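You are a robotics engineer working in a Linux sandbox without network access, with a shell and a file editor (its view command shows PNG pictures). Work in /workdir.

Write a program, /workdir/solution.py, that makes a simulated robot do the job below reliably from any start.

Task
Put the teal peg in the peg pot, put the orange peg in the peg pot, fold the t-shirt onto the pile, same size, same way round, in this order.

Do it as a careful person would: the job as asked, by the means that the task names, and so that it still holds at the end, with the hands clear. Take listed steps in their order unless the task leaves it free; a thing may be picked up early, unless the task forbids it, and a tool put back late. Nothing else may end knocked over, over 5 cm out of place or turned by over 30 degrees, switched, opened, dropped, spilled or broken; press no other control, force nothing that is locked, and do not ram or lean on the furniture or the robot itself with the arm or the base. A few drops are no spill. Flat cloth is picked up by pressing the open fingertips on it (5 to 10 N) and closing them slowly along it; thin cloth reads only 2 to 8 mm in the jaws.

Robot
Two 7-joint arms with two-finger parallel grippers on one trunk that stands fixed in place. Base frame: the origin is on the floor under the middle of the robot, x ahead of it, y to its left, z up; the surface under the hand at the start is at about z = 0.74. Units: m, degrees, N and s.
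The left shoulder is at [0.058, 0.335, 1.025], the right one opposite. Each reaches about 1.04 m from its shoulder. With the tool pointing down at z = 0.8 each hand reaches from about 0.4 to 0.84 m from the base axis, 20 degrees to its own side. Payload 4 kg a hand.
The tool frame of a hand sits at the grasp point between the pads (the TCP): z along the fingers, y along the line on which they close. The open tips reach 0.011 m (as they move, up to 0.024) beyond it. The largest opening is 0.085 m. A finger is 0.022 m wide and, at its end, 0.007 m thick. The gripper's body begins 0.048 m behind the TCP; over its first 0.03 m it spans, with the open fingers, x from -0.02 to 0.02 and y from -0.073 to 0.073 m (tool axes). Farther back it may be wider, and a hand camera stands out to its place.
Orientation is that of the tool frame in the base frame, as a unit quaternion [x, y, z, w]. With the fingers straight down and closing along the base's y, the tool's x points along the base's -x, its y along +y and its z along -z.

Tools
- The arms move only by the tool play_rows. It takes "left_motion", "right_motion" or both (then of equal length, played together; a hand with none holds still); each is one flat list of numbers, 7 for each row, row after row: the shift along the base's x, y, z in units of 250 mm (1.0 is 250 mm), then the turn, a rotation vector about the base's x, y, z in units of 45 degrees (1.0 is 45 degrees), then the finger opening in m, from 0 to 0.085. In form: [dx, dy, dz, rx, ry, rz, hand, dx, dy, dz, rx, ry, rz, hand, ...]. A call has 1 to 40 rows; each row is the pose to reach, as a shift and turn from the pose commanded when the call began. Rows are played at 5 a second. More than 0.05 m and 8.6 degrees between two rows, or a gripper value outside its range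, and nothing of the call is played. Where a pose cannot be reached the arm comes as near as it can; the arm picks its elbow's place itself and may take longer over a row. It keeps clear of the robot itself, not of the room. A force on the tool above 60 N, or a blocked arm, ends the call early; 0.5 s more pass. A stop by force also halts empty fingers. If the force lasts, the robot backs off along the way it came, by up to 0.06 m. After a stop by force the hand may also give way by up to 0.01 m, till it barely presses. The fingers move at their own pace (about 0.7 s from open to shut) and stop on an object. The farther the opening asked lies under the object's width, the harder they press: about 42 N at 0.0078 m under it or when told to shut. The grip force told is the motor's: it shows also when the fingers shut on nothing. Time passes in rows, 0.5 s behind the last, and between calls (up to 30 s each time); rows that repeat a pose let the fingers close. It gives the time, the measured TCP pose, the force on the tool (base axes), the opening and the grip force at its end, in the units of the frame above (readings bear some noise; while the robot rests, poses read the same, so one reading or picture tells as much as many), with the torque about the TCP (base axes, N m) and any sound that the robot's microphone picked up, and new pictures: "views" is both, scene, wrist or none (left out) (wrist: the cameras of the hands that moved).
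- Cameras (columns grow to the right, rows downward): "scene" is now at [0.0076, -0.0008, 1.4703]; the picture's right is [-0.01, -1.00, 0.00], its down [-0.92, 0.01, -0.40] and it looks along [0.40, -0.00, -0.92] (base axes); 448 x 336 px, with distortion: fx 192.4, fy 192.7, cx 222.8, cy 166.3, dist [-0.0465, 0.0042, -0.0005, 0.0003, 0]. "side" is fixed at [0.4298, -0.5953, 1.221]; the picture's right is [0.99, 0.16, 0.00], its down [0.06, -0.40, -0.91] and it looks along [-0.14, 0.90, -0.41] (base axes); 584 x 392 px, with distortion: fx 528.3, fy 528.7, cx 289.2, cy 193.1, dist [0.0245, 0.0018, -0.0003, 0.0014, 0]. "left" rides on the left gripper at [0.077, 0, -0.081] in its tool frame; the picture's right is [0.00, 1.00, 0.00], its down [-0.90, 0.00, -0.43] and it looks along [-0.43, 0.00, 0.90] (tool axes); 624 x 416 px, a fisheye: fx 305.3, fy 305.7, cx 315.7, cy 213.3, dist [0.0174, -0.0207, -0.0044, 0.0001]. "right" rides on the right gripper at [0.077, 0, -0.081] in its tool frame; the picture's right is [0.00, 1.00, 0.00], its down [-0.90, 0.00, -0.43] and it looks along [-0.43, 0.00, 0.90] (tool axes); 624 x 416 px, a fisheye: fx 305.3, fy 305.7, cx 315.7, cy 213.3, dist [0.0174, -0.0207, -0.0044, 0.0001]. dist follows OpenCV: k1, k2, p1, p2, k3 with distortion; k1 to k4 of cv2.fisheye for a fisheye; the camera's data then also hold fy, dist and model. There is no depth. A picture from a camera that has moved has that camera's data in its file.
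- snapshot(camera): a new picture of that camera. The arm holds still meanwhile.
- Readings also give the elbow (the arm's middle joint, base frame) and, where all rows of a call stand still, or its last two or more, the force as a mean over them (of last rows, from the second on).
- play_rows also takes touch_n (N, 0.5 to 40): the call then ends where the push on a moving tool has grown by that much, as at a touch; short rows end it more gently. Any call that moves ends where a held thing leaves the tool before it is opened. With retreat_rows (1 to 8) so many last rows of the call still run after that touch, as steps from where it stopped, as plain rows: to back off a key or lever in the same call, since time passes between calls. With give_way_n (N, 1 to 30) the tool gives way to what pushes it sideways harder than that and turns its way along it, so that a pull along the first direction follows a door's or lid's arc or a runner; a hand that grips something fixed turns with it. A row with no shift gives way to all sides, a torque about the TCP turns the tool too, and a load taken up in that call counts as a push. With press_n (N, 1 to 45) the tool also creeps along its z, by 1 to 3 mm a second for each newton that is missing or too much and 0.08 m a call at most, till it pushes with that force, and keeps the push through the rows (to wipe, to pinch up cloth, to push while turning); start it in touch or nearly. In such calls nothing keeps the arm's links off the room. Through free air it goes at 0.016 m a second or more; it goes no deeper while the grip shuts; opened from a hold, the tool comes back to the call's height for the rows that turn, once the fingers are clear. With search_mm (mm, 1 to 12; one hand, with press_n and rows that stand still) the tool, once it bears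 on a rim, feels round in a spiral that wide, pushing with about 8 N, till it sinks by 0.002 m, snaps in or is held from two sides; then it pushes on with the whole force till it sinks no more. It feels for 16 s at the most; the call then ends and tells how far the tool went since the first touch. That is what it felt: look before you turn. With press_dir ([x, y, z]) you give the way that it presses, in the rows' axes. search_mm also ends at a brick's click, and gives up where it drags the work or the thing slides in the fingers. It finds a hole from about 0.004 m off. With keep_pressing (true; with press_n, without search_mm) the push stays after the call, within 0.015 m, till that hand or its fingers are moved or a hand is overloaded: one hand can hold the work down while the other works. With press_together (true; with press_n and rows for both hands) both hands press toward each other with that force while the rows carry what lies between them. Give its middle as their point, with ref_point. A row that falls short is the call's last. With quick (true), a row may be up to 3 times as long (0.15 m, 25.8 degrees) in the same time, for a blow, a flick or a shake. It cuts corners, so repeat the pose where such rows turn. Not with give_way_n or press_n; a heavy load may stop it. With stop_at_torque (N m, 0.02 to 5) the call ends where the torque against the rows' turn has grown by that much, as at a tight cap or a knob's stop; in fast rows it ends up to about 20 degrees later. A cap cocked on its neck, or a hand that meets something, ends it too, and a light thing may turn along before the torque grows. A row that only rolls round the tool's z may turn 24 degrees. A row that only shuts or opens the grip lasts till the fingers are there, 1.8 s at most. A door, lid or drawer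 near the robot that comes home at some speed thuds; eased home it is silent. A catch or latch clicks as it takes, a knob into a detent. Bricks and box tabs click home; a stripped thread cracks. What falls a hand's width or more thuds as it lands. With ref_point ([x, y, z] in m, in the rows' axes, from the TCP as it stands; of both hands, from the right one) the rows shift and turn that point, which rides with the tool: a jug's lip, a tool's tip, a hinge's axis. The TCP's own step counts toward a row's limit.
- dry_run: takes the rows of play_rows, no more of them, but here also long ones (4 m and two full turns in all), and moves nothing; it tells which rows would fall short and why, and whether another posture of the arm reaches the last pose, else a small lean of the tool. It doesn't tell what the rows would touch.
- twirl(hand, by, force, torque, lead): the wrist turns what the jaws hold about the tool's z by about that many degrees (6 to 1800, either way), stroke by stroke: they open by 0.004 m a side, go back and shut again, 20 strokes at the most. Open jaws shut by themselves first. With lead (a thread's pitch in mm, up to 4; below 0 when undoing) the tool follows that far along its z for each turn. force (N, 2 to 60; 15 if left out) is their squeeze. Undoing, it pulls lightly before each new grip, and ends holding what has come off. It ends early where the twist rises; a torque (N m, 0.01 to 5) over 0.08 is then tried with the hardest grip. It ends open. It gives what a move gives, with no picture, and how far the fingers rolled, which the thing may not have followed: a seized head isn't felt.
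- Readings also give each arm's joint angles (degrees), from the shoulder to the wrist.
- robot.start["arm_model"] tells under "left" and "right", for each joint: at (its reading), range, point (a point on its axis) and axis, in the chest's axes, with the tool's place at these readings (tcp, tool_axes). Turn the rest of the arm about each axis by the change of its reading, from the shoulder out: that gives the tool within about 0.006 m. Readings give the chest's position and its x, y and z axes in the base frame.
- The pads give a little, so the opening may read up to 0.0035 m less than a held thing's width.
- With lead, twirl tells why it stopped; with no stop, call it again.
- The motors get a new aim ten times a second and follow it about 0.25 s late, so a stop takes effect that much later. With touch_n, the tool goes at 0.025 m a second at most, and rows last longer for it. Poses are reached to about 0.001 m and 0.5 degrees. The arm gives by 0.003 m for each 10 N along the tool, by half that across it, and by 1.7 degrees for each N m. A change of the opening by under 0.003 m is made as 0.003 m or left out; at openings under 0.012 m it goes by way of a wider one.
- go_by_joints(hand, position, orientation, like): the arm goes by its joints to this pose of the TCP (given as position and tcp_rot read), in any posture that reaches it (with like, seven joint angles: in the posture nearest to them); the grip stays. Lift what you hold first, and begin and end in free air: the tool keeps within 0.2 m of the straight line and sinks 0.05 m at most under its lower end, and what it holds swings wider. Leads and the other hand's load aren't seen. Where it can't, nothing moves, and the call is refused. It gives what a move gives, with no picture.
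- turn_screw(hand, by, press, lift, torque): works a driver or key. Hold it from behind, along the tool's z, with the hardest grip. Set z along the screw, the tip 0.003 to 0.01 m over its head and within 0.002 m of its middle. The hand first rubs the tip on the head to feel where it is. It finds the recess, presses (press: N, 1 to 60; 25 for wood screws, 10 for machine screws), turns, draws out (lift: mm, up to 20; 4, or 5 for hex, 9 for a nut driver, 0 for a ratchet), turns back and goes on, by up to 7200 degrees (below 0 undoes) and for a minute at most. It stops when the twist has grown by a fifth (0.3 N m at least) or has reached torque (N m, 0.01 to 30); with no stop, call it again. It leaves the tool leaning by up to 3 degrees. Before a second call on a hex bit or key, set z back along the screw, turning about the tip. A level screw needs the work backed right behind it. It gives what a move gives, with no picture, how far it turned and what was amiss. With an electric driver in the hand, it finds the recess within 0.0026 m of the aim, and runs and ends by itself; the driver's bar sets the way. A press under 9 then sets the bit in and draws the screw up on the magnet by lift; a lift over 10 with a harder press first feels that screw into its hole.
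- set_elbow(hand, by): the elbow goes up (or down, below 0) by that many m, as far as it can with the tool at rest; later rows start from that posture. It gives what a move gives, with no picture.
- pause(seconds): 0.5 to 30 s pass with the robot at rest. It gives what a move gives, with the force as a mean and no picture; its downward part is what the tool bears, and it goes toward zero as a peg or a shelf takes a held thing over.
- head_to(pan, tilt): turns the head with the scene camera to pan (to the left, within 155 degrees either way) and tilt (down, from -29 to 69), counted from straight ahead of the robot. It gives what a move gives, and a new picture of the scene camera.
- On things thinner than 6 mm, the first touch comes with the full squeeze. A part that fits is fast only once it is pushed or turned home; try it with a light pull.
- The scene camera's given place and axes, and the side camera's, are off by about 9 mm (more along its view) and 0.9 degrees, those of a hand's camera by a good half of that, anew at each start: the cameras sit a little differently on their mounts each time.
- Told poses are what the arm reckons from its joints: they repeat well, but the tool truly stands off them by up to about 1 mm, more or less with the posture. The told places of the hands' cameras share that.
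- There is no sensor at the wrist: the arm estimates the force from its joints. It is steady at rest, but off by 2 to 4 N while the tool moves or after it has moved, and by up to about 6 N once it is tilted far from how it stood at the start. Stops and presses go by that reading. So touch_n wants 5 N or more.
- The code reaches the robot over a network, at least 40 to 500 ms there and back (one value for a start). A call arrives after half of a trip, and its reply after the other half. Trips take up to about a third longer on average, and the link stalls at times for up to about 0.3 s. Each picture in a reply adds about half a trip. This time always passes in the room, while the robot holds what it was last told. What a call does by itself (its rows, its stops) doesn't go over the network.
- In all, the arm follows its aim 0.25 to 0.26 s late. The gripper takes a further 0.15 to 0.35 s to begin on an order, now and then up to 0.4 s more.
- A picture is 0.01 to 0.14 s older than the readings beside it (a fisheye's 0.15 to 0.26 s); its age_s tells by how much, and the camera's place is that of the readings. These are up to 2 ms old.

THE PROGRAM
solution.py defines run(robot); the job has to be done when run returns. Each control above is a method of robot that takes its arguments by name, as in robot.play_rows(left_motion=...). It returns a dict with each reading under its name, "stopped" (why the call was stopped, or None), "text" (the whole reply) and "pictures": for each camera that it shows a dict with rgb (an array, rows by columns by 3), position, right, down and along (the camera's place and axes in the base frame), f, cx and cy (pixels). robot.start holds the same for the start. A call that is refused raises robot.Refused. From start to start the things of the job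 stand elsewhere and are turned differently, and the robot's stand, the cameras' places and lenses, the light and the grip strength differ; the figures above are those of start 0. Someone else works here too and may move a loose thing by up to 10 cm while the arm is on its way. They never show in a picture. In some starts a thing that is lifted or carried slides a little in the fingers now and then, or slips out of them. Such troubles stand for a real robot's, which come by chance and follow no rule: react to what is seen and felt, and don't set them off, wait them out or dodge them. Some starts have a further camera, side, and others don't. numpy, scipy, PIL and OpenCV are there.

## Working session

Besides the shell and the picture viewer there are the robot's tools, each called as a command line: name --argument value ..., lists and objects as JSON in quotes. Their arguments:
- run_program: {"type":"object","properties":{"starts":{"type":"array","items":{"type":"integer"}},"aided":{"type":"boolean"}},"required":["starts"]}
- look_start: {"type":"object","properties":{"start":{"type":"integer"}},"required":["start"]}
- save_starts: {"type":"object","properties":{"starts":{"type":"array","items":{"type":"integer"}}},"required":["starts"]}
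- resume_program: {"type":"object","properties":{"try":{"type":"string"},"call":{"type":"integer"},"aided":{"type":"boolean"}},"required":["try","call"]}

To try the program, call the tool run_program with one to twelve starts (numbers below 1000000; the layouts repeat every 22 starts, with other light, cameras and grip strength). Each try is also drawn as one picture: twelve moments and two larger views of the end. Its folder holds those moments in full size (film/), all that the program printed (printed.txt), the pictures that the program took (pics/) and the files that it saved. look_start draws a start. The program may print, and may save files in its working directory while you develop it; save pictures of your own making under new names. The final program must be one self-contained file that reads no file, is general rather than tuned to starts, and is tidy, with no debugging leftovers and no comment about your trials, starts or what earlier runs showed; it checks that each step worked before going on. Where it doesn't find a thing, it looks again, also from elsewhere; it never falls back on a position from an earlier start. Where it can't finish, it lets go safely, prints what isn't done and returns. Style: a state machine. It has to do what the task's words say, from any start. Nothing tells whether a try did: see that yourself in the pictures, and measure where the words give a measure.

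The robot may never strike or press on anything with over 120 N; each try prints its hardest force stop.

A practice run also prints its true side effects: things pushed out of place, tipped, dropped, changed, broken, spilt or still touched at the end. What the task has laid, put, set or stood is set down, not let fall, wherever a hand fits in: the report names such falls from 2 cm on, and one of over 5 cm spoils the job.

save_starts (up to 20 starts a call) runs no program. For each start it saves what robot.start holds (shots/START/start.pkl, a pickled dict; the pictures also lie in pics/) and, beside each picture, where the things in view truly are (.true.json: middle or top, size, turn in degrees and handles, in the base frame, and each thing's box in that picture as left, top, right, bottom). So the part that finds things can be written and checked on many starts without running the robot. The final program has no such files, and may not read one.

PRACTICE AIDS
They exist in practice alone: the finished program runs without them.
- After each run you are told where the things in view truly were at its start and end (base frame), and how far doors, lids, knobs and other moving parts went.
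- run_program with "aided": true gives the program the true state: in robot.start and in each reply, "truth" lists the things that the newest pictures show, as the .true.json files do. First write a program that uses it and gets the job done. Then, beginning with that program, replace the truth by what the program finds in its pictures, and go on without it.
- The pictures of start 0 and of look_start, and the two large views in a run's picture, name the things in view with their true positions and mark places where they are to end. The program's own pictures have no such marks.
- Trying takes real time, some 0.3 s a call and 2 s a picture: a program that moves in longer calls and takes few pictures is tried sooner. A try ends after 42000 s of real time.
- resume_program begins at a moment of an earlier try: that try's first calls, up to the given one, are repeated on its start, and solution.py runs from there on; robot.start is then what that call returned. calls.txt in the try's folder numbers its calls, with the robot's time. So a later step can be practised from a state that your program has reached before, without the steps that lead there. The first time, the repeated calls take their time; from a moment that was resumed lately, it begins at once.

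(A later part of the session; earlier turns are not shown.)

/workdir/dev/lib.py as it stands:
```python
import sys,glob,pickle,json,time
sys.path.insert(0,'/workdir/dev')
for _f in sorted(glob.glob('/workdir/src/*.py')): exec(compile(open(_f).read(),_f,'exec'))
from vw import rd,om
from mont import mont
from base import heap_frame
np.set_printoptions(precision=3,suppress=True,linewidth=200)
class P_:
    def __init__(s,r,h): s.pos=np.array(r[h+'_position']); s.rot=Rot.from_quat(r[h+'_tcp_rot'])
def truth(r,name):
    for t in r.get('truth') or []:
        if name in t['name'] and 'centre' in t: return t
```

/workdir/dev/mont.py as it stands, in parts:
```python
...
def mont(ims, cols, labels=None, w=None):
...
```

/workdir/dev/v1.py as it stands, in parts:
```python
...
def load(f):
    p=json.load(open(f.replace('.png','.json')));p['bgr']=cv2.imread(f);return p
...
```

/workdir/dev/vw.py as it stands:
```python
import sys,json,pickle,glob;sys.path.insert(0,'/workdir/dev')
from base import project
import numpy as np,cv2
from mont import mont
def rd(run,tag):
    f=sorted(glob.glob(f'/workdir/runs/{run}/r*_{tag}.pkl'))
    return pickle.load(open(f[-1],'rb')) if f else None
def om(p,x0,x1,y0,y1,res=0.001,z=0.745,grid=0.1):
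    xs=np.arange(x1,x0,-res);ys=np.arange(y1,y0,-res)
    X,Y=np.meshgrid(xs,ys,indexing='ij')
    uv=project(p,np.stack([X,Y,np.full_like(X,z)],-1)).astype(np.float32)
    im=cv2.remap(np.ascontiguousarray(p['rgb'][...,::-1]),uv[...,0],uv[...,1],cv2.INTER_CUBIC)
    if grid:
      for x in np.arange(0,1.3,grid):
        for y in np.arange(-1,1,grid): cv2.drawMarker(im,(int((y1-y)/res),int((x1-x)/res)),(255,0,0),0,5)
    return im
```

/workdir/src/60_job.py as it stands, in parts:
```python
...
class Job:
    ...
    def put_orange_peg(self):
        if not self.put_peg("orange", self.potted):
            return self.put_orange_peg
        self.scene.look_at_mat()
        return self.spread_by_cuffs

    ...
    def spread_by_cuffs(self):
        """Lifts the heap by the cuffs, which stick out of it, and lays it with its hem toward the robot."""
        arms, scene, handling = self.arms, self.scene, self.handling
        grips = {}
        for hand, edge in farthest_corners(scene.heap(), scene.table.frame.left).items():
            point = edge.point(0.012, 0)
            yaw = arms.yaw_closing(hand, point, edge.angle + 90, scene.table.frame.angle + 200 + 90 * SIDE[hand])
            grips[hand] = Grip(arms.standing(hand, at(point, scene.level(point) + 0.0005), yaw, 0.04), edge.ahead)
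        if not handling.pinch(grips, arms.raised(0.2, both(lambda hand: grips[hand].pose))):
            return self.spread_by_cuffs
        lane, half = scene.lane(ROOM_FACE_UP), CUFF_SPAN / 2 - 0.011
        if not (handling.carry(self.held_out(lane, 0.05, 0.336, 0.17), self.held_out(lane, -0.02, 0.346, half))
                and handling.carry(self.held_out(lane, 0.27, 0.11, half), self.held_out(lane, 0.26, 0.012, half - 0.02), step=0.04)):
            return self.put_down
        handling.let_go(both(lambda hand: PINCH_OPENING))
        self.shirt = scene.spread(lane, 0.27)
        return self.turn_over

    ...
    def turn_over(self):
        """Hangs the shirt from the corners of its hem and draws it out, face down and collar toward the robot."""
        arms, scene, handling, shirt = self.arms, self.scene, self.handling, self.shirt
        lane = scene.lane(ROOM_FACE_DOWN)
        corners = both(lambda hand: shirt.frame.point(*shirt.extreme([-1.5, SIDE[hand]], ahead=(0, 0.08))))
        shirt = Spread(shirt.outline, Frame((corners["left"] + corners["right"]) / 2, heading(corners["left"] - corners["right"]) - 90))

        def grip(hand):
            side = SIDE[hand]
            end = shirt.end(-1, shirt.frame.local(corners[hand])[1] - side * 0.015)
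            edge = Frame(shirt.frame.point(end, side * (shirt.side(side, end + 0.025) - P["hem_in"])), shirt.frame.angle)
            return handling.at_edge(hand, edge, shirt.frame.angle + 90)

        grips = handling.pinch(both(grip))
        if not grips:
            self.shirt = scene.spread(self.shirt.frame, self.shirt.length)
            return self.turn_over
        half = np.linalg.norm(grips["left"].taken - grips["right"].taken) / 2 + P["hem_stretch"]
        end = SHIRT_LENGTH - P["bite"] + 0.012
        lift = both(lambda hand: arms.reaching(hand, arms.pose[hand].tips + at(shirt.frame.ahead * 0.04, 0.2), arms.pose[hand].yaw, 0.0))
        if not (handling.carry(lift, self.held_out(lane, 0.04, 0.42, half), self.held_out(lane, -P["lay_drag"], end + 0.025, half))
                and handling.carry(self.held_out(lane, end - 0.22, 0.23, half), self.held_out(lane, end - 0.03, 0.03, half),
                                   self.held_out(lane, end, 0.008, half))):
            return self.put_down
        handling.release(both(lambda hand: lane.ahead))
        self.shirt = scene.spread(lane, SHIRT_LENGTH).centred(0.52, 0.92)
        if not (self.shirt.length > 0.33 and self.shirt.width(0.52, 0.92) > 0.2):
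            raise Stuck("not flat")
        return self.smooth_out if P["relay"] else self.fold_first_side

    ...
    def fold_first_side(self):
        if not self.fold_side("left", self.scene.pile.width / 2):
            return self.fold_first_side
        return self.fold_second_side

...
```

run_program --starts '[78,79,81,82,83,84,85,86,88,89,90,91]' --aided true

```text
start 78: the program ran to its end; ended at 255 s after 93 calls; force stops 0; side effects: none; picture: runs/009_start78/film.png
truly, at the start (base frame, m): teal peg middle [0.521, 0.165, 0.751], turned 37.0 degrees; peg pot top [0.741, 0.161, 0.75], turned -107.0 degrees; orange peg middle [0.607, 0.12, 0.753], turned 81.0 degrees; yellow t-shirt middle [0.653, -0.033, 0.775], its own corners (two of the hem, then the upper outer ends) [[0.607, -0.036, 0.743], [0.648, -0.045, 0.741], [0.695, -0.108, 0.741], [0.639, 0.07, 0.741]], the middle of its top edge [0.707, -0.022, 0.746], 21% lying open; peg mat middle [0.679, 0.18, 0.743], turned -107.0 degrees; peg pot middle [0.741, 0.161, 0.766], turned -107.0 degrees
truly, at the end (base frame, m): teal peg middle [0.746, 0.184, 0.758], turned -17.0 degrees; peg pot top [0.741, 0.161, 0.75], turned -107.0 degrees; orange peg middle [0.731, 0.146, 0.758], turned -16.0 degrees; yellow t-shirt middle [0.778, -0.525, 0.806], its own corners (two of the hem, then the upper outer ends) [[0.909, -0.443, 0.794], [0.885, -0.543, 0.808], [0.786, -0.474, 0.806], [0.787, -0.567, 0.81]], the middle of its top edge [0.879, -0.525, 0.82], 25% lying open
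on pile [-0.11835521 -0.09976365] [0.13207832 0.08356846] 0.2291229272347689 0.18962278634027085 0.03613444308963139

start 79: the program ran to its end; ended at 272 s after 104 calls; force stops 0; side effects: none; picture: runs/009_start79/film.png
truly, at the start (base frame, m): teal peg middle [0.409, 0.132, 0.748], turned -31.0 degrees; peg pot top [0.687, 0.137, 0.75], turned -113.0 degrees; orange peg middle [0.56, 0.107, 0.754], turned 95.0 degrees; yellow t-shirt middle [0.539, -0.116, 0.775], its own corners (two of the hem, then the upper outer ends) [[0.496, -0.132, 0.743], [0.537, -0.129, 0.741], [0.6, -0.176, 0.741], [0.496, -0.021, 0.741]], the middle of its top edge [0.588, -0.09, 0.746], 21% lying open; folded blue t-shirt middle [0.558, -0.483, 0.78], turned -80.0 degrees; folded green t-shirt middle [0.569, -0.471, 0.759], turned -83.0 degrees; clothes board middle [0.562, -0.478, 0.744], turned -82.0 degrees; peg mat middle [0.627, 0.162, 0.743], turned -113.0 degrees; peg pot middle [0.687, 0.137, 0.766], turned -113.0 degrees
truly, at the end (base frame, m): teal peg middle [0.699, 0.16, 0.758], turned -21.0 degrees; peg pot top [0.687, 0.136, 0.75], turned -113.0 degrees; orange peg middle [0.685, 0.12, 0.758], turned 155.0 degrees; yellow t-shirt middle [0.555, -0.487, 0.809], its own corners (two of the hem, then the upper outer ends) [[0.66, -0.395, 0.791], [0.687, -0.526, 0.802], [0.494, -0.485, 0.8], [0.574, -0.515, 0.821]], the middle of its top edge [0.632, -0.494, 0.793], 25% lying open; folded blue t-shirt middle [0.558, -0.483, 0.78], turned -80.0 degrees; folded green t-shirt middle [0.569, -0.471, 0.759], turned -83.0 degrees; clothes board middle [0.562, -0.478, 0.744], turned -82.0 degrees
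on pile [-0.11006557 -0.10250545] [0.11850873 0.09612478] 0.22781399430412413 0.18902332309489964 0.035550645091684534

start 81: the program ran to its end; ended at 229 s after 78 calls; force stops 0; side effects: none; picture: runs/009_start81/film.png
truly, at the start (base frame, m): teal peg middle [0.536, -0.003, 0.752], turned 127.0 degrees; peg pot top [0.654, 0.086, 0.75], turned -100.0 degrees; orange peg middle [0.557, 0.093, 0.754], turned -91.0 degrees; yellow t-shirt middle [0.609, -0.232, 0.775], its own corners (two of the hem, then the upper outer ends) [[0.566, -0.248, 0.743], [0.607, -0.245, 0.741], [0.67, -0.292, 0.741], [0.566, -0.137, 0.741]], the middle of its top edge [0.658, -0.206, 0.746], 21% lying open; peg mat middle [0.594, 0.096, 0.743], turned -85.0 degrees; peg pot middle [0.654, 0.086, 0.766], turned -100.0 degrees; folded blue t-shirt middle [0.623, -0.58, 0.78], turned -62.0 degrees; folded green t-shirt middle [0.629, -0.576, 0.759], turned -64.0 degrees; clothes board middle [0.625, -0.574, 0.744], turned -63.0 degrees
truly, at the end (base frame, m): teal peg middle [0.659, 0.105, 0.758], turned 169.0 degrees; peg pot top [0.654, 0.086, 0.75], turned -100.0 degrees; orange peg middle [0.65, 0.067, 0.758], turned -10.0 degrees; yellow t-shirt middle [0.582, -0.224, 0.749], its own corners (two of the hem, then the upper outer ends) [[0.807, -0.208, 0.762], [0.804, -0.268, 0.767], [0.508, -0.166, 0.765], [0.518, -0.201, 0.756]], the middle of its top edge [0.38, -0.235, 0.742], 45% lying open; peg pot middle [0.654, 0.086, 0.766], turned -100.0 degrees; folded blue t-shirt middle [0.623, -0.58, 0.78], turned -62.0 degrees; peg mat middle [0.594, 0.096, 0.743], turned -85.0 degrees; folded green t-shirt middle [0.629, -0.576,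 0.759], turned -64.0 degrees; clothes board middle [0.625, -0.574, 0.744], turned -63.0 degrees
Stuck: the step fold_across keeps failing

start 82: the program ran to its end; ended at 280 s after 95 calls; force stops 0; side effects: none; picture: runs/009_start82/film.png
truly, at the start (base frame, m): teal peg middle [0.513, 0.11, 0.754], turned -179.0 degrees; peg pot top [0.682, 0.12, 0.75], turned -79.0 degrees; orange peg middle [0.508, 0.267, 0.748], turned 13.0 degrees; yellow t-shirt middle [0.506, -0.068, 0.775], its own corners (two of the hem, then the upper outer ends) [[0.46, -0.058, 0.743], [0.497, -0.078, 0.741], [0.526, -0.151, 0.741], [0.52, 0.036, 0.741]], the middle of its top edge [0.561, -0.072, 0.746], 20% lying open; peg mat middle [0.629, 0.141, 0.743], turned -86.0 degrees; peg pot middle [0.682, 0.12, 0.766], turned -79.0 degrees
truly, at the end (base frame, m): teal peg middle [0.681, 0.138, 0.758], turned -167.0 degrees; peg pot top [0.682, 0.12, 0.75], turned -79.0 degrees; orange peg middle [0.687, 0.1, 0.758], turned 11.0 degrees; yellow t-shirt middle [0.618, -0.503, 0.814], its own corners (two of the hem, then the upper outer ends) [[0.715, -0.434, 0.769], [0.715, -0.581, 0.799], [0.609, -0.526, 0.826], [0.616, -0.506, 0.805]], the middle of its top edge [0.688, -0.499, 0.793], 24% lying open; folded blue t-shirt middle [0.601, -0.503, 0.78], turned -88.0 degrees; folded green t-shirt middle [0.611, -0.499, 0.759], turned -91.0 degrees; clothes board middle [0.606, -0.498, 0.744], turned -90.0 degrees
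on pile [-0.10112796 -0.10538737] [0.12609673 0.09634874] 0.22810106863989194 0.1897616040941379 0.0359572012179913

start 83: the program ran to its end; ended at 298 s after 107 calls; force stops 0; side effects: none; picture: runs/009_start83/film.png
truly, at the start (base frame, m): teal peg middle [0.53, 0.059, 0.752], turned -96.0 degrees; peg pot top [0.71, 0.115, 0.75], turned -103.0 degrees; orange peg middle [0.623, 0.146, 0.754], turned 54.0 degrees; yellow t-shirt middle [0.582, -0.125, 0.775], its own corners (two of the hem, then the upper outer ends) [[0.536, -0.116, 0.743], [0.573, -0.135, 0.741], [0.602, -0.208, 0.741], [0.595, -0.021, 0.741]], the middle of its top edge [0.637, -0.128, 0.746], 21% lying open; peg mat middle [0.646, 0.13, 0.743], turned -103.0 degrees; peg pot middle [0.71, 0.115, 0.766], turned -103.0 degrees
truly, at the end (base frame, m): teal peg middle [0.721, 0.136, 0.758], turned -12.0 degrees; peg pot top [0.72, 0.115, 0.75], turned -101.0 degrees; orange peg middle [0.716, 0.097, 0.758], turned -9.0 degrees; yellow t-shirt middle [0.705, -0.543, 0.805], its own corners (two of the hem, then the upper outer ends) [[0.731, -0.462, 0.796], [0.743, -0.529, 0.792], [0.807, -0.617, 0.77], [0.723, -0.425, 0.75]], the middle of its top edge [0.79, -0.516, 0.792], 30% lying open; folded blue t-shirt middle [0.681, -0.555, 0.78], turned -71.0 degrees
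on pile [-0.09918909 -0.10841661] [0.14364969 0.11649009] 0.2266441250813723 0.1897989167980655 0.03916105830400996

start 84: the program ran to its end; ended at 224 s after 85 calls; force stops 0; side effects: none; picture: runs/009_start84/film.png
truly, at the start (base frame, m): teal peg middle [0.412, 0.047, 0.751], turned 37.0 degrees; peg pot top [0.308, 0.103, 0.748], turned 166.0 degrees; orange peg middle [0.474, 0.105, 0.754], turned -25.0 degrees; yellow t-shirt middle [0.477, -0.161, 0.775], its own corners (two of the hem, then the upper outer ends) [[0.431, -0.165, 0.743], [0.472, -0.173, 0.741], [0.52, -0.235, 0.741], [0.462, -0.058, 0.741]], the middle of its top edge [0.531, -0.149, 0.746], 21% lying open; peg mat middle [0.473, 0.132, 0.743], turned -106.0 degrees; peg pot middle [0.307, 0.103, 0.764], turned 166.0 degrees
truly, at the end (base frame, m): teal peg middle [0.286, 0.105, 0.755], turned -104.0 degrees; peg pot top [0.309, 0.103, 0.748], turned 166.0 degrees; orange peg middle [0.324, 0.095, 0.758], turned -105.0 degrees; yellow t-shirt middle [0.405, -0.551, 0.806], its own corners (two of the hem, then the upper outer ends) [[0.544, -0.512, 0.795], [0.538, -0.632, 0.791], [0.377, -0.581, 0.803], [0.381, -0.485, 0.807]], the middle of its top edge [0.5, -0.585, 0.804], 26% lying open; folded blue t-shirt middle [0.42, -0.558, 0.78], turned -101.0 degrees; folded green t-shirt middle [0.43, -0.559, 0.759], turned -104.0 degrees; clothes board middle [0.426, -0.554, 0.744], turned -103.0 degrees
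on pile [-0.1170639 -0.0894355] [0.12648062 0.11278235] 0.22770595798846371 0.18920933487417335 0.035422016376896764

start 85: the program ran to its end; ended at 251 s after 97 calls; force stops 0; side effects: none; picture: runs/009_start85/film.png
truly, at the start (base frame, m): teal peg middle [0.416, 0.131, 0.753], turned 41.0 degrees; peg pot top [0.587, 0.196, 0.75], turned 88.0 degrees; orange peg middle [0.311, 0.135, 0.748], turned -32.0 degrees; yellow t-shirt middle [0.455, -0.217, 0.775], its own corners (two of the hem, then the upper outer ends) [[0.412, -0.233, 0.743], [0.453, -0.23, 0.741], [0.516, -0.277, 0.741], [0.412, -0.122, 0.741]], the middle of its top edge [0.504, -0.191, 0.747], 20% lying open; peg mat middle [0.526, 0.212, 0.743], turned -88.0 degrees; peg pot middle [0.587, 0.196, 0.766], turned 88.0 degrees
truly, at the end (base frame, m): teal peg middle [0.59, 0.217, 0.758], turned -6.0 degrees; peg pot top [0.585, 0.198, 0.75], turned 85.0 degrees; orange peg middle [0.585, 0.176, 0.758], turned -7.0 degrees; yellow t-shirt middle [0.58, -0.555, 0.811], its own corners (two of the hem, then the upper outer ends) [[0.699, -0.546, 0.763], [0.668, -0.646, 0.776], [0.564, -0.561, 0.796], [0.612, -0.59, 0.806]], the middle of its top edge [0.631, -0.584, 0.796], 26% lying open; folded blue t-shirt middle [0.569, -0.55, 0.78], turned -107.0 degrees; folded green t-shirt middle [0.578, -0.549, 0.759], turned -110.0 degrees; clothes board middle [0.575, -0.547, 0.744], turned -108.0 degrees
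on pile [-0.10984904 -0.10617513] [0.12259509 0.10380751] 0.22858889436145985 0.19025201845676085 0.03772215808486007

start 86: the program ran to its end; ended at 229 s after 84 calls; force stops 0; side effects: none; picture: runs/009_start86/film.png
truly, at the start (base frame, m): teal peg middle [0.593, 0.146, 0.754], turned 137.0 degrees; peg pot top [0.725, 0.173, 0.75], turned -106.0 degrees; orange peg middle [0.455, 0.146, 0.748], turned -58.0 degrees; yellow t-shirt middle [0.626, -0.208, 0.775], its own corners (two of the hem, then the upper outer ends) [[0.581, -0.22, 0.743], [0.623, -0.221, 0.741], [0.682, -0.272, 0.741], [0.591, -0.109, 0.741]], the middle of its top edge [0.676, -0.186, 0.747], 20% lying open; peg mat middle [0.662, 0.191, 0.743], turned -106.0 degrees; peg pot middle [0.725, 0.173, 0.766], turned -106.0 degrees
truly, at the end (base frame, m): teal peg middle [0.734, 0.192, 0.758], turned 164.0 degrees; peg pot top [0.725, 0.173, 0.75], turned -106.0 degrees; orange peg middle [0.722, 0.152, 0.758], turned -17.0 degrees; yellow t-shirt middle [0.695, -0.519, 0.808], its own corners (two of the hem, then the upper outer ends) [[0.786, -0.529, 0.8], [0.766, -0.561, 0.807], [0.69, -0.554, 0.811], [0.722, -0.526, 0.815]], the middle of its top edge [0.793, -0.545, 0.797], 23% lying open; folded blue t-shirt middle [0.698, -0.53, 0.78], turned -106.0 degrees
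on pile [-0.11192189 -0.07746132] [0.10934362 0.09669265] 0.22831519235027015 0.1903691430795082 0.03359054858969338

start 88: the program ran to its end; ended at 288 s after 99 calls; force stops 0; side effects: none; picture: runs/009_start88/film.png
truly, at the start (base frame, m): teal peg middle [0.343, 0.136, 0.748], turned -1.0 degrees; peg pot top [0.522, 0.25, 0.75], turned -118.0 degrees; orange peg middle [0.369, 0.228, 0.752], turned -71.0 degrees; yellow t-shirt middle [0.351, -0.04, 0.775], its own corners (two of the hem, then the upper outer ends) [[0.305, -0.037, 0.743], [0.344, -0.051, 0.741], [0.383, -0.119, 0.741], [0.351, 0.065, 0.741]], the middle of its top edge [0.406, -0.036, 0.746], 21% lying open; peg pot middle [0.522, 0.25, 0.766], turned -118.0 degrees; peg mat middle [0.465, 0.281, 0.743], turned -118.0 degrees
truly, at the end (base frame, m): teal peg middle [0.534, 0.269, 0.758], turned -30.0 degrees; peg pot top [0.522, 0.25, 0.75], turned -118.0 degrees; orange peg middle [0.516, 0.234, 0.758], turned -29.0 degrees; yellow t-shirt middle [0.377, -0.478, 0.81], its own corners (two of the hem, then the upper outer ends) [[0.478, -0.377, 0.779], [0.507, -0.514, 0.796], [0.347, -0.476, 0.802], [0.381, -0.491, 0.81]], the middle of its top edge [0.442, -0.451, 0.792], 25% lying open; folded blue t-shirt middle [0.377, -0.467, 0.78], turned -70.0 degrees; folded green t-shirt middle [0.385, -0.458, 0.759], turned -72.0 degrees; clothes board middle [0.38, -0.461, 0.744], turned -71.0 degrees; peg mat middle [0.465, 0.281, 0.743], turned -118.0 degrees; peg pot middle [0.522, 0.25, 0.766], turned -118.0 degrees
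on pile [-0.10236372 -0.11300116] [0.1233511  0.09127788] 0.22778524458461863 0.19061176120553247 0.03624171053217352

start 89: the program ran to its end; ended at 258 s after 84 calls; force stops 0; side effects: none; picture: runs/009_start89/film.png
truly, at the start (base frame, m): teal peg middle [0.398, 0.088, 0.753], turned -152.0 degrees; peg pot top [0.575, 0.172, 0.75], turned -68.0 degrees; orange peg middle [0.375, 0.255, 0.748], turned 132.0 degrees; yellow t-shirt middle [0.469, -0.026, 0.775], its own corners (two of the hem, then the upper outer ends) [[0.425, -0.04, 0.743], [0.466, -0.039, 0.741], [0.527, -0.088, 0.741], [0.429, 0.069, 0.747]], the middle of its top edge [0.519, -0.002, 0.747], 21% lying open; peg pot middle [0.575, 0.172, 0.766], turned -68.0 degrees; peg mat middle [0.515, 0.148, 0.743], turned -68.0 degrees
truly, at the end (base frame, m): teal peg middle [0.57, 0.191, 0.758], turned -159.0 degrees; peg pot top [0.575, 0.172, 0.75], turned -68.0 degrees; orange peg middle [0.584, 0.153, 0.758], turned -158.0 degrees; yellow t-shirt middle [0.461, -0.043, 0.754], its own corners (two of the hem, then the upper outer ends) [[0.402, 0.016, 0.787], [0.565, 0.022, 0.759], [0.428, -0.087, 0.757], [0.41, -0.038, 0.772]], the middle of its top edge [0.357, -0.067, 0.742], 33% lying open; peg mat middle [0.515, 0.148, 0.743], turned -68.0 degrees; peg pot middle [0.575, 0.172, 0.766], turned -68.0 degrees; folded blue t-shirt middle [0.551, -0.474, 0.78], turned -91.0 degrees; folded green t-shirt middle [0.561, -0.472, 0.759], turned -93.0 degrees; clothes board middle [0.556, -0.47, 0.744], turned -92.0 degrees
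Stuck: the step fold_across keeps failing

start 90: the program ran to its end; ended at 236 s after 91 calls; force stops 0; side effects: none; picture: runs/009_start90/film.png
truly, at the start (base frame, m): teal peg middle [0.346, 0.082, 0.748], turned 167.0 degrees; peg pot top [0.616, 0.165, 0.75], turned -85.0 degrees; orange peg middle [0.478, 0.106, 0.754], turned -52.0 degrees; yellow t-shirt middle [0.473, -0.146, 0.775], its own corners (two of the hem, then the upper outer ends) [[0.426, -0.145, 0.743], [0.466, -0.157, 0.741], [0.507, -0.224, 0.741], [0.468, -0.042, 0.741]], the middle of its top edge [0.527, -0.14, 0.746], 20% lying open; peg mat middle [0.552, 0.159, 0.743], turned -85.0 degrees; peg pot middle [0.616, 0.165, 0.766], turned -85.0 degrees
truly, at the end (base frame, m): teal peg middle [0.617, 0.184, 0.758], turned -173.0 degrees; peg pot top [0.617, 0.165, 0.75], turned -85.0 degrees; orange peg middle [0.62, 0.146, 0.758], turned 4.0 degrees; yellow t-shirt middle [0.491, -0.564, 0.808], its own corners (two of the hem, then the upper outer ends) [[0.583, -0.581, 0.792], [0.565, -0.644, 0.799], [0.522, -0.513, 0.808], [0.546, -0.527, 0.816]], the middle of its top edge [0.583, -0.62, 0.792], 23% lying open; folded blue t-shirt middle [0.499, -0.565, 0.78], turned -111.0 degrees; folded green t-shirt middle [0.508, -0.562, 0.759], turned -113.0 degrees; clothes board middle [0.505, -0.563, 0.744], turned -112.0 degrees
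on pile [-0.11413292 -0.09195243] [0.1150105  0.08193717] 0.22861410173563088 0.19010969723127846 0.03381341102554463

start 91: the program ran to its end; ended at 285 s after 106 calls; force stops 0; side effects: none; picture: runs/009_start91/film.png
truly, at the start (base frame, m): teal peg middle [0.359, 0.001, 0.754], turned 110.0 degrees; peg pot top [0.52, 0.089, 0.75], turned -85.0 degrees; orange peg middle [0.418, 0.08, 0.754], turned -91.0 degrees; yellow t-shirt middle [0.365, -0.263, 0.775], its own corners (two of the hem, then the upper outer ends) [[0.319, -0.264, 0.743], [0.359, -0.275, 0.741], [0.404, -0.339, 0.741], [0.355, -0.159, 0.741]], the middle of its top edge [0.419, -0.254, 0.746], 20% lying open; peg pot middle [0.52, 0.089, 0.766], turned -85.0 degrees; peg mat middle [0.455, 0.083, 0.743], turned -85.0 degrees; folded blue t-shirt middle [0.35, -0.618, 0.78], turned -89.0 degrees; folded green t-shirt middle [0.36, -0.614, 0.759], turned -92.0 degrees; clothes board middle [0.355, -0.613, 0.744], turned -90.0 degrees
truly, at the end (base frame, m): teal peg middle [0.533, 0.104, 0.758], turned -173.0 degrees; peg pot top [0.531, 0.082, 0.75], turned -86.0 degrees; orange peg middle [0.535, 0.061, 0.758], turned 6.0 degrees; yellow t-shirt middle [0.348, -0.617, 0.808], its own corners (two of the hem, then the upper outer ends) [[0.444, -0.531, 0.791], [0.441, -0.665, 0.794], [0.349, -0.593, 0.808], [0.379, -0.623, 0.816]], the middle of its top edge [0.426, -0.619, 0.792], 27% lying open; folded blue t-shirt middle [0.35, -0.618, 0.78], turned -89.0 degrees; folded green t-shirt middle [0.36, -0.614, 0.759], turned -92.0 degrees; clothes board middle [0.355, -0.613, 0.744], turned -90.0 degrees
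on pile [-0.1131387  -0.10058191] [0.11058797 0.11547518] 0.22724868260028097 0.1904775033193622 0.039809714024204294
```

```bash
cd /workdir; for n in 78 79 81 82 83 84 85 86 88 89 90 91; do echo "$n: $(grep TRY runs/009_start$n/log.txt | sed -E "s/ +TRY //; s/'left'/L/; s/'right'/R/; s/spread_by_cuffs/cuf/; s/turn_over/hem/; s/smooth_out/sh/; s/fold_first_side/f1/; s/fold_second_side/f2/; s/fold_across/ac/; s/[{}():,]//g; s/0\.00//g" | tr '\n' '|')"; done; python3 dev/looks.py 009 "[78,79,81,82,83,84]" turn_over,smooth_out,fold_first,fold_second,fold_across,inspect 0.002 6 1
```

```text
78: cuf 0 L 36 7 R 41 7|hem 0 L 15 7 R 24 7|sh 0 L 24 7 R 28 8|f1 0 L 24 8 R 2 3|f2 0 R 24 5 L 2 6|ac 0 L 28 6 R 24 7|stack 0 R 48 12|
79: cuf 0 L 43 6 R 43 7|hem 0 L 16 9 R 35 9|sh 0 L 19 8 R 32 8|f1 0 R 19 5|f1 0 L 43 4|f2 0 L 32 6|f2 0 R 24 4|ac 0 L 27 6 R 35 5|stack 0 R 41 13|
81: cuf 0 L 39 7 R 39 5|hem 0 L 29 8 R 23 7|sh 0 L 31 8 R 29 8|f1 0 L 31 4 R 31 6|f2 0 R 36 6 L 36 3|
82: cuf 0 L 37 8 R 48 8|hem 0 L 27 8 R 2 7|f1 0 R 24 5|f1 0 L 2 4|f2 0 L 14 6|f2 0 R 31 6|ac 0 L 37 6 R 24 6|stack 0 R 44 10|
83: cuf 0 L 45 6 R 4 5|hem 0 L 2 9 R 25 11|sh 0 L 2 9 R 25 10|f1 0 R 2 10|f1 0 L 2 4|f2 0 L 27 6|f2 0 R 25 4|ac 0 L 0.0 9 R 27 8|ac 1 L 67 9|stack 0 R 4 10|
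84: cuf 0 L 43 8 R 5 9|hem 0 L 23 11 R 26 11|f1 0 L 26 6 R 2 9|f2 0 R 23 8 L 23 6|ac 0 L 33 8 R 36 8|stack 0 R 63 18|
85: cuf 0 L 4 6 R 4 10|hem 0 L 2 8 R 15 8|f1 0 R 25 6|f1 0 L 35 8|f2 0 L 25 6|f2 0 R 2 5|ac 0 L 27 7 R 2 6|stack 0 R 4 11|
86: cuf 0 L 44 4 R 36 4|hem 0 L 24 7 R 24 7|f1 0 L 32 6 R 2 6|f2 0 R 32 5 L 32 4|ac 0 L 32 4 R 4 6|stack 0 R 48 9|
88: cuf 0 L 45 9 R 36 8|hem 0 L 36 8 R 39 11|f1 0 R 31 8|f1 0 L 36 6|f2 0 L 39 6|f2 0 R 31 5|ac 0 L 25 8 R 39 8|stack 0 R 76 13|
89: cuf 0 L 21 7 R 47 9|hem 0 L 31 6 R 23 4|sh 0 L 21 8 R 21 5|f1 0 L 23 5 R 29 7|f2 0 R 23 6 L 36 4|ac 0 L 36 6 R 16 7|
90: cuf 0 L 36 8 R 53 9|hem 0 L 2 10 R 31 11|f1 0 L 25 7 R 0.0 8|f1 1 R 0.0 8|f1 2 R 2 9|f2 0 R 2 7 L 2 6|ac 0 L 25 8 R 17 6|stack 0 R 56 18|
91: cuf 0 L 44 8 R 44 8|hem 0 L 24 10 R 29 12|sh 0 L 24 9 R 29 11|f1 0 R 24 15|f1 0 L 24 8|f2 0 L 29 7|f2 0 R 35 6|ac 0 L 35 8 R 24 9|stack 0 R 55 14|
```

View /workdir/tmp/a.png

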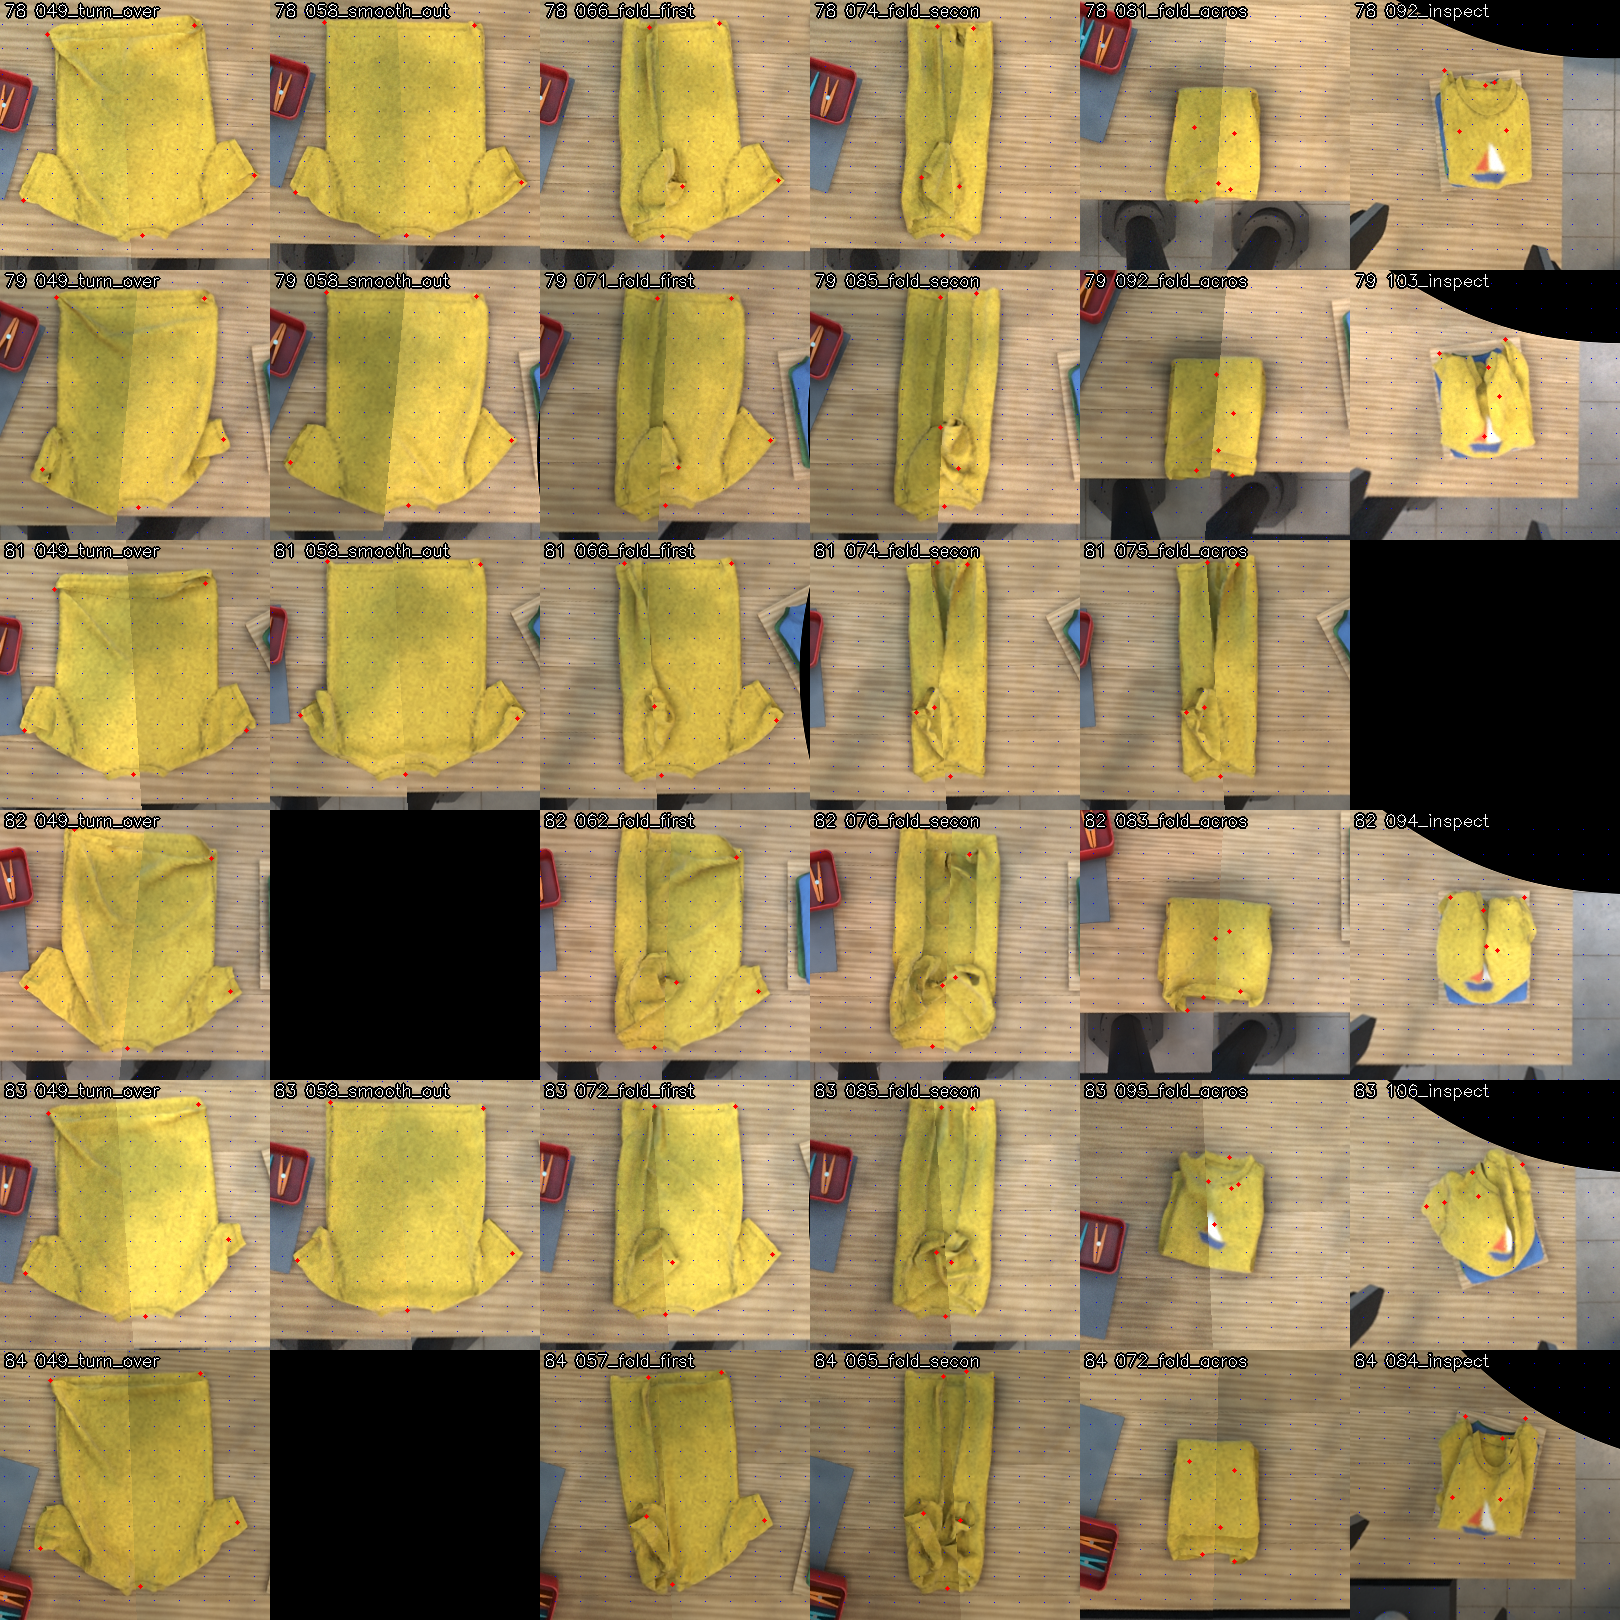

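```bash
cd /workdir; python3 dev/looks.py 009 "[85,86,88,89,90,91]" turn_over,smooth_out,fold_first,fold_second,fold_across,inspect 0.002 6 1
```

```text
(no output)
```

View /workdir/tmp/a.png

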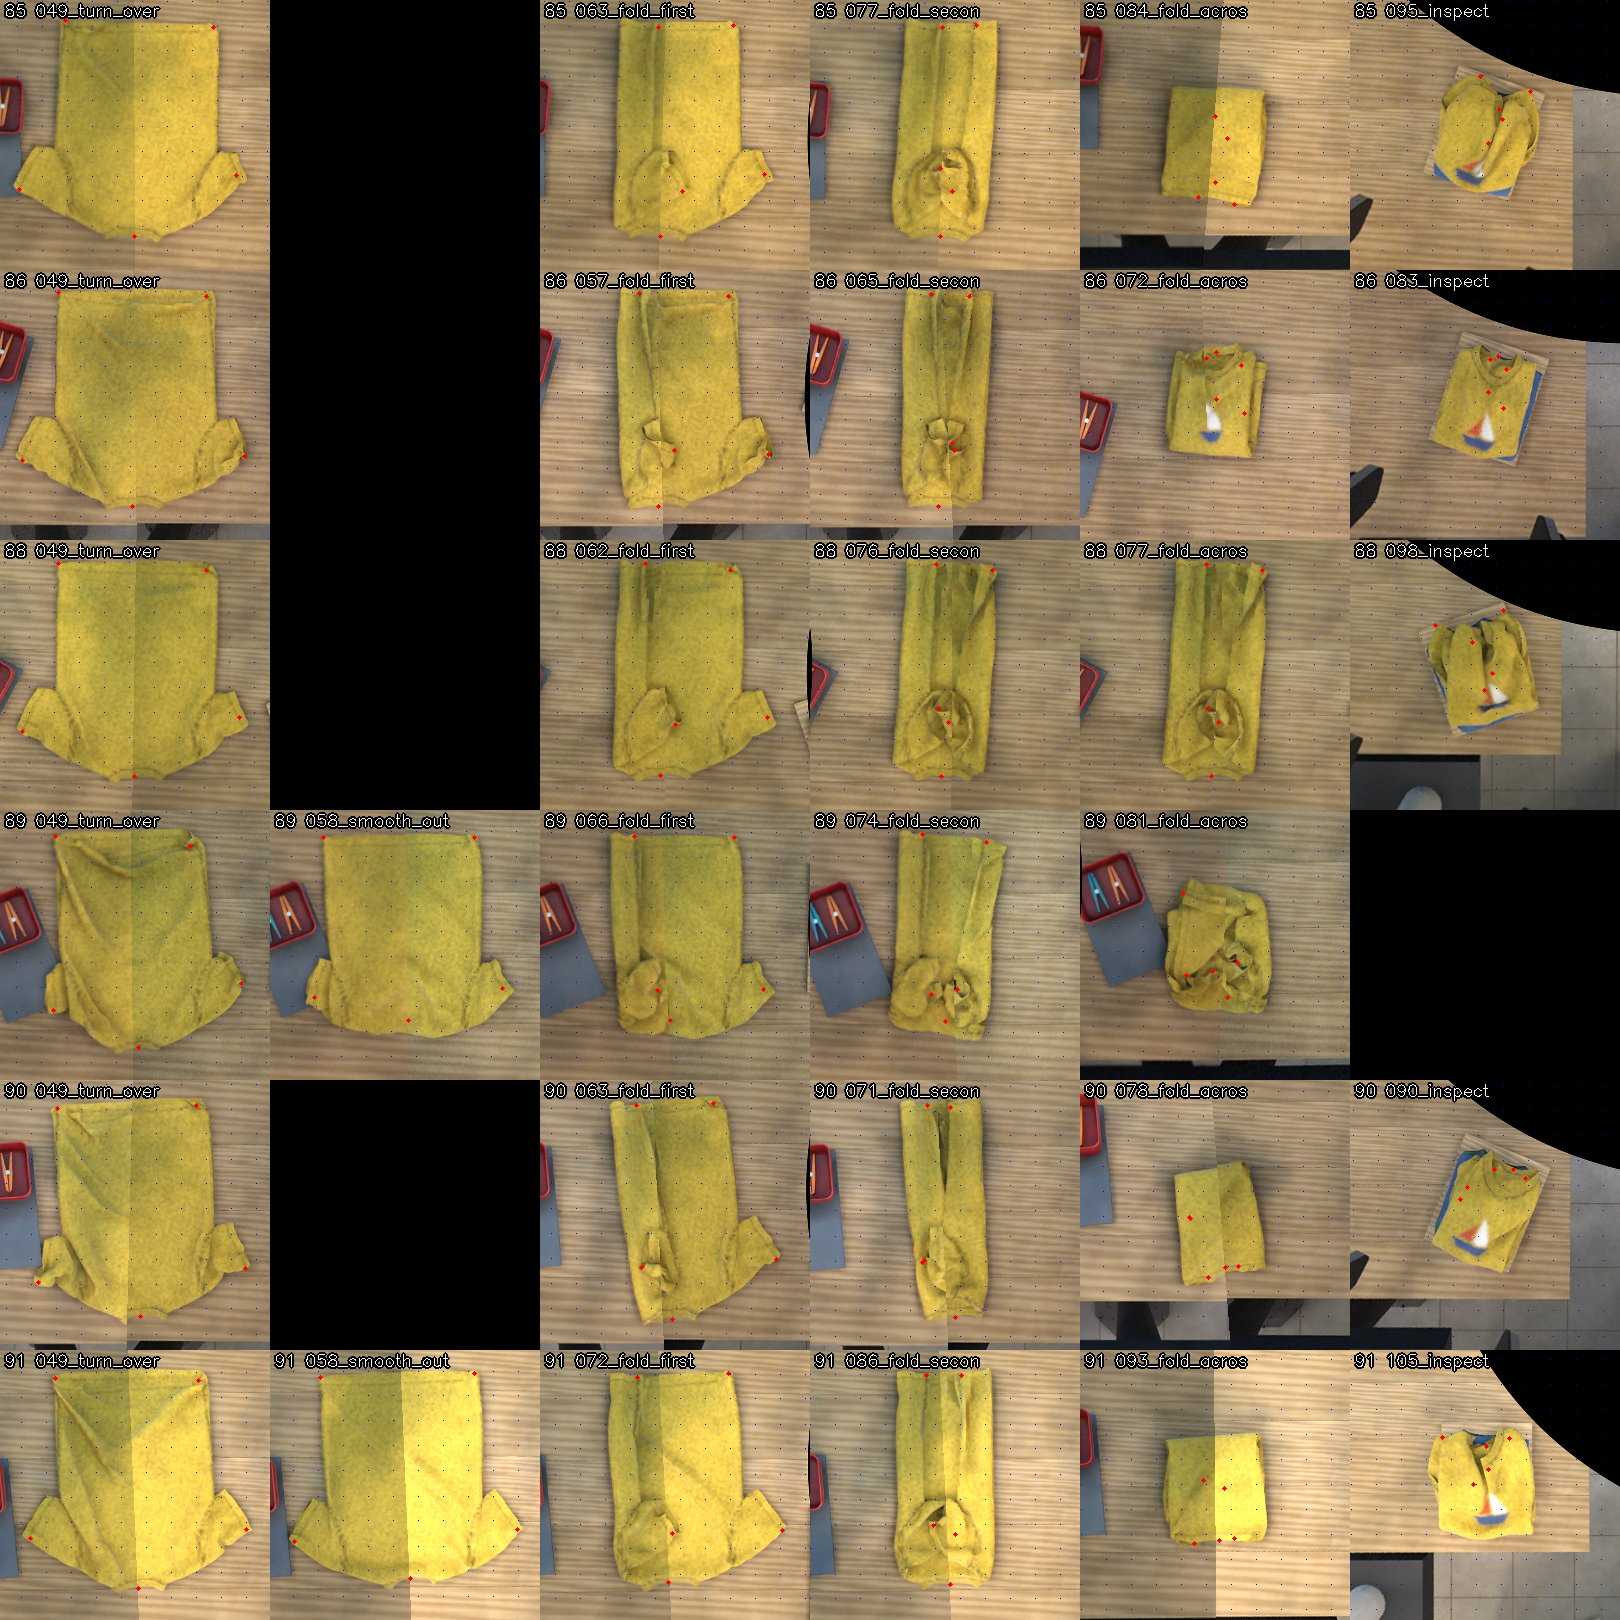

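```bash
cd /workdir; cat dev/lib.py dev/mont.py; for n in 78 79 81 82 83 84 85 86 88 89 90 91; do echo $n $(ls runs/009_start$n/ | grep stack | tr '\n' ' '); done; ls runs/009_start78 runs/009_start78/film; grep -A14 "== stack" runs/009_start79/log.txt | cut -c1-260
```

```text
import sys,glob,pickle,json,time
sys.path.insert(0,'/workdir/dev')
for _f in sorted(glob.glob('/workdir/src/*.py')): exec(compile(open(_f).read(),_f,'exec'))
from vw import rd,om
from mont import mont
from base import heap_frame
np.set_printoptions(precision=3,suppress=True,linewidth=200)
class P_:
    def __init__(s,r,h): s.pos=np.array(r[h+'_position']); s.rot=Rot.from_quat(r[h+'_tcp_rot'])
def truth(r,name):
    for t in r.get('truth') or []:
        if name in t['name'] and 'centre' in t: return t
import sys, cv2, numpy as np
def mont(ims, cols, labels=None, w=None):
    out=[]
    for i,im in enumerate(ims):
        if isinstance(im,str): im=cv2.imread(im)
        if w: im=cv2.resize(im,(w,int(im.shape[0]*w/im.shape[1])),interpolation=cv2.INTER_AREA if w<im.shape[1] else cv2.INTER_CUBIC)
        im=im.copy()
        if labels: cv2.putText(im,str(labels[i]),(4,16),cv2.FONT_HERSHEY_SIMPLEX,0.55,(0,0,0),3);cv2.putText(im,str(labels[i]),(4,16),cv2.FONT_HERSHEY_SIMPLEX,0.55,(255,255,255),1)
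        out.append(im)
    H=max(i.shape[0] for i in out);W=max(i.shape[1] for i in out)
    rows=(len(out)+cols-1)//cols
    M=np.zeros((rows*H,cols*W,3),np.uint8)
    for i,im in enumerate(out):
        M[i//cols*H:i//cols*H+im.shape[0],i%cols*W:i%cols*W+im.shape[1]]=im
    return M
if __name__=='__main__':
    o,cols,w=sys.argv[1],int(sys.argv[2]),int(sys.argv[3])
    fs=sys.argv[4:]
    cv2.imwrite(o,mont(fs,cols,['/'.join(f.split('/')[-3:]).replace('pics/','').replace('.png','') for f in fs],w or None))
78 r083_stack.pkl r088_stack.pkl r090_stack.pkl
79 r094_stack.pkl r099_stack.pkl r101_stack.pkl
81
82 r085_stack.pkl r090_stack.pkl r092_stack.pkl
83 r097_stack.pkl r102_stack.pkl r104_stack.pkl
84 r075_stack.pkl r080_stack.pkl r082_stack.pkl
85 r086_stack.pkl r091_stack.pkl r093_stack.pkl
86 r074_stack.pkl r079_stack.pkl r081_stack.pkl
88 r089_stack.pkl r094_stack.pkl r096_stack.pkl
89
90 r081_stack.pkl r086_stack.pkl r088_stack.pkl
91 r096_stack.pkl r101_stack.pkl r103_stack.pkl
runs/009_start78:
calls.txt
film
film.png
log.txt
offsets.pkl
pics
printed.txt
r000_start.pkl
r004_survey.pkl
r005_survey.pkl
r007_survey.pkl
r008_put_teal_peg.pkl
r017_put_teal_peg.pkl
r018_put_orange_peg.pkl
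r027_put_orange_peg.pkl
r028_put_orange_peg.pkl
r030_spread_by_cuffs.pkl
r035_spread_by_cuffs.pkl
r037_spread_by_cuffs.pkl
r040_spread_by_cuffs.pkl
r045_turn_over.pkl
r047_turn_over.pkl
r049_turn_over.pkl
r054_smooth_out.pkl
r056_smooth_out.pkl
r058_smooth_out.pkl
r063_fold_first_side.pkl
r066_fold_first_side.pkl
r071_fold_second_side.pkl
r074_fold_second_side.pkl
r079_fold_across.pkl
r081_fold_across.pkl
r083_stack.pkl
r088_stack.pkl
r090_stack.pkl
r092_inspect.pkl
solution.py

runs/009_start78/film:
00_0s.png
01_19s.png
02_31s.png
03_50s.png
04_68s.png
05_92s.png
06_109s.png
07_135s.png
08_162s.png
09_196s.png
10_224s.png
11_255s.png
== stack
93 [+3288] stack rest<make_way_for play_rows n14 t247.8  | l [0.35, 0.521, 1.059] F[0.7, 0.6, 0.7] w0.0848 j[-19, 6, 16, 98, -2, 76, 3]
94 [+3297] stack look<close_in play_rows n12 t250.7  | r [0.544, -0.477, 1.064] F[-1.4, -1.0, 1.4] w0.0853 j[-28, 29, -19, 67, 9, 86, -6]
      TRUE own [[0.334, -0.088, 0.742], [0.323, -0.16, 0.746], [0.526, -0.128, 0.752], [0.448, -0.163, 0.746]] neck [0.375, -0.132, 0.742] open 0.3 top 0.781 corners [[0.324, -0.203, 0.743], [0.549, -0.222, 0.773], [0.554, -0.037, 0.758], [0.329, -0.035, 0.743
    search pile {'origin': [0.5576, -0.482], 'angle': 9.8} 0.228 0.189
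95 [+3318] stack pinch<pinch play_rows n12 t253.8  | r [0.542, -0.136, 0.792] F[0.6, -0.5, 0.8] w0.04 j[27, 45, 9, 90, -8, 46, -111]
96 [+3348] stack pinch<pinch play_rows n2 t254.7  | r [0.543, -0.137, 0.768] F[-1.7, -0.6, 14.4] w0.0408 j[27, 48, 8, 90, -9, 43, -110]
97 [+3397] stack pinch<pinch play_rows n2 t256.7  | r [0.544, -0.136, 0.77] F[0.7, 1.0, 13.7] w0.0041 j[27, 47, 8, 91, -9, 42, -110]
    TRY stack 0 {'right': (0.0041, 13)}
    PINCH {'tag': 'stack', 'call': 95, 'hands': {'right': ([0.543, -0.1362, 0.7374], 83.7, 0.04, 0.0041)}}
98 [+3505] stack carry<carry play_rows n21 t261.8  | r [0.707, -0.456, 1.065] F[-0.5, -0.4, 1.5] w0.0041 j[-7, 47, 16, 33, -12, 93, -65]
     ! taken
      TRUE own [[0.676, -0.419, 0.807], [0.704, -0.498, 0.822], [0.707, -0.451, 1.024], [0.718, -0.488, 0.942]] neck [0.692, -0.483, 0.866] open 0.1 top 1.06 corners [[0.649, -0.4, 0.823], [0.682, -0.524, 0.847], [0.76, -0.527, 1.035], [0.731, -0.383, 0.978]]
100 [+3560] stack carry<carry play_rows n11 t264.6  | r [0.477, -0.497, 0.825] F[2.7, -0.4, 3.2] w0.0041 j[-12, 35, 14, 104, -12, 42, -47]
     ! taken
```

```bash
cd /workdir; cat > dev/sides.py <<'E'
# side snapshots: sides.py BATCH [starts] tag cols w  [crop x0,y0,x1,y1]
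import sys; sys.path.insert(0,'/workdir/dev')
from lib import *
b=sys.argv[1]; ims=[];lab=[]
for n in eval(sys.argv[2]):
    for f in sorted(glob.glob(f'/workdir/runs/{b}_start{n}/r*_{sys.argv[3]}*.pkl')):
        r=pickle.load(open(f,'rb'))
        if 'side' in r['pictures'] and 'start' not in f.split('/')[-1]:
            im=np.ascontiguousarray(r['pictures']['side']['rgb'][...,::-1])
            if len(sys.argv)>6: x0,y0,x1,y1=eval(sys.argv[6]); im=im[y0:y1,x0:x1]
            ims.append(im); lab.append(f"{n} {f.split('/')[-1][1:-4]}")
cv2.imwrite('/workdir/tmp/a.png',mont(ims,int(sys.argv[4]),lab,int(sys.argv[5])))
E
python3 dev/sides.py 009 "[78,79,82,83,84,85,86,88,90,91]" stack 4 400
```

```text
(no output)
```

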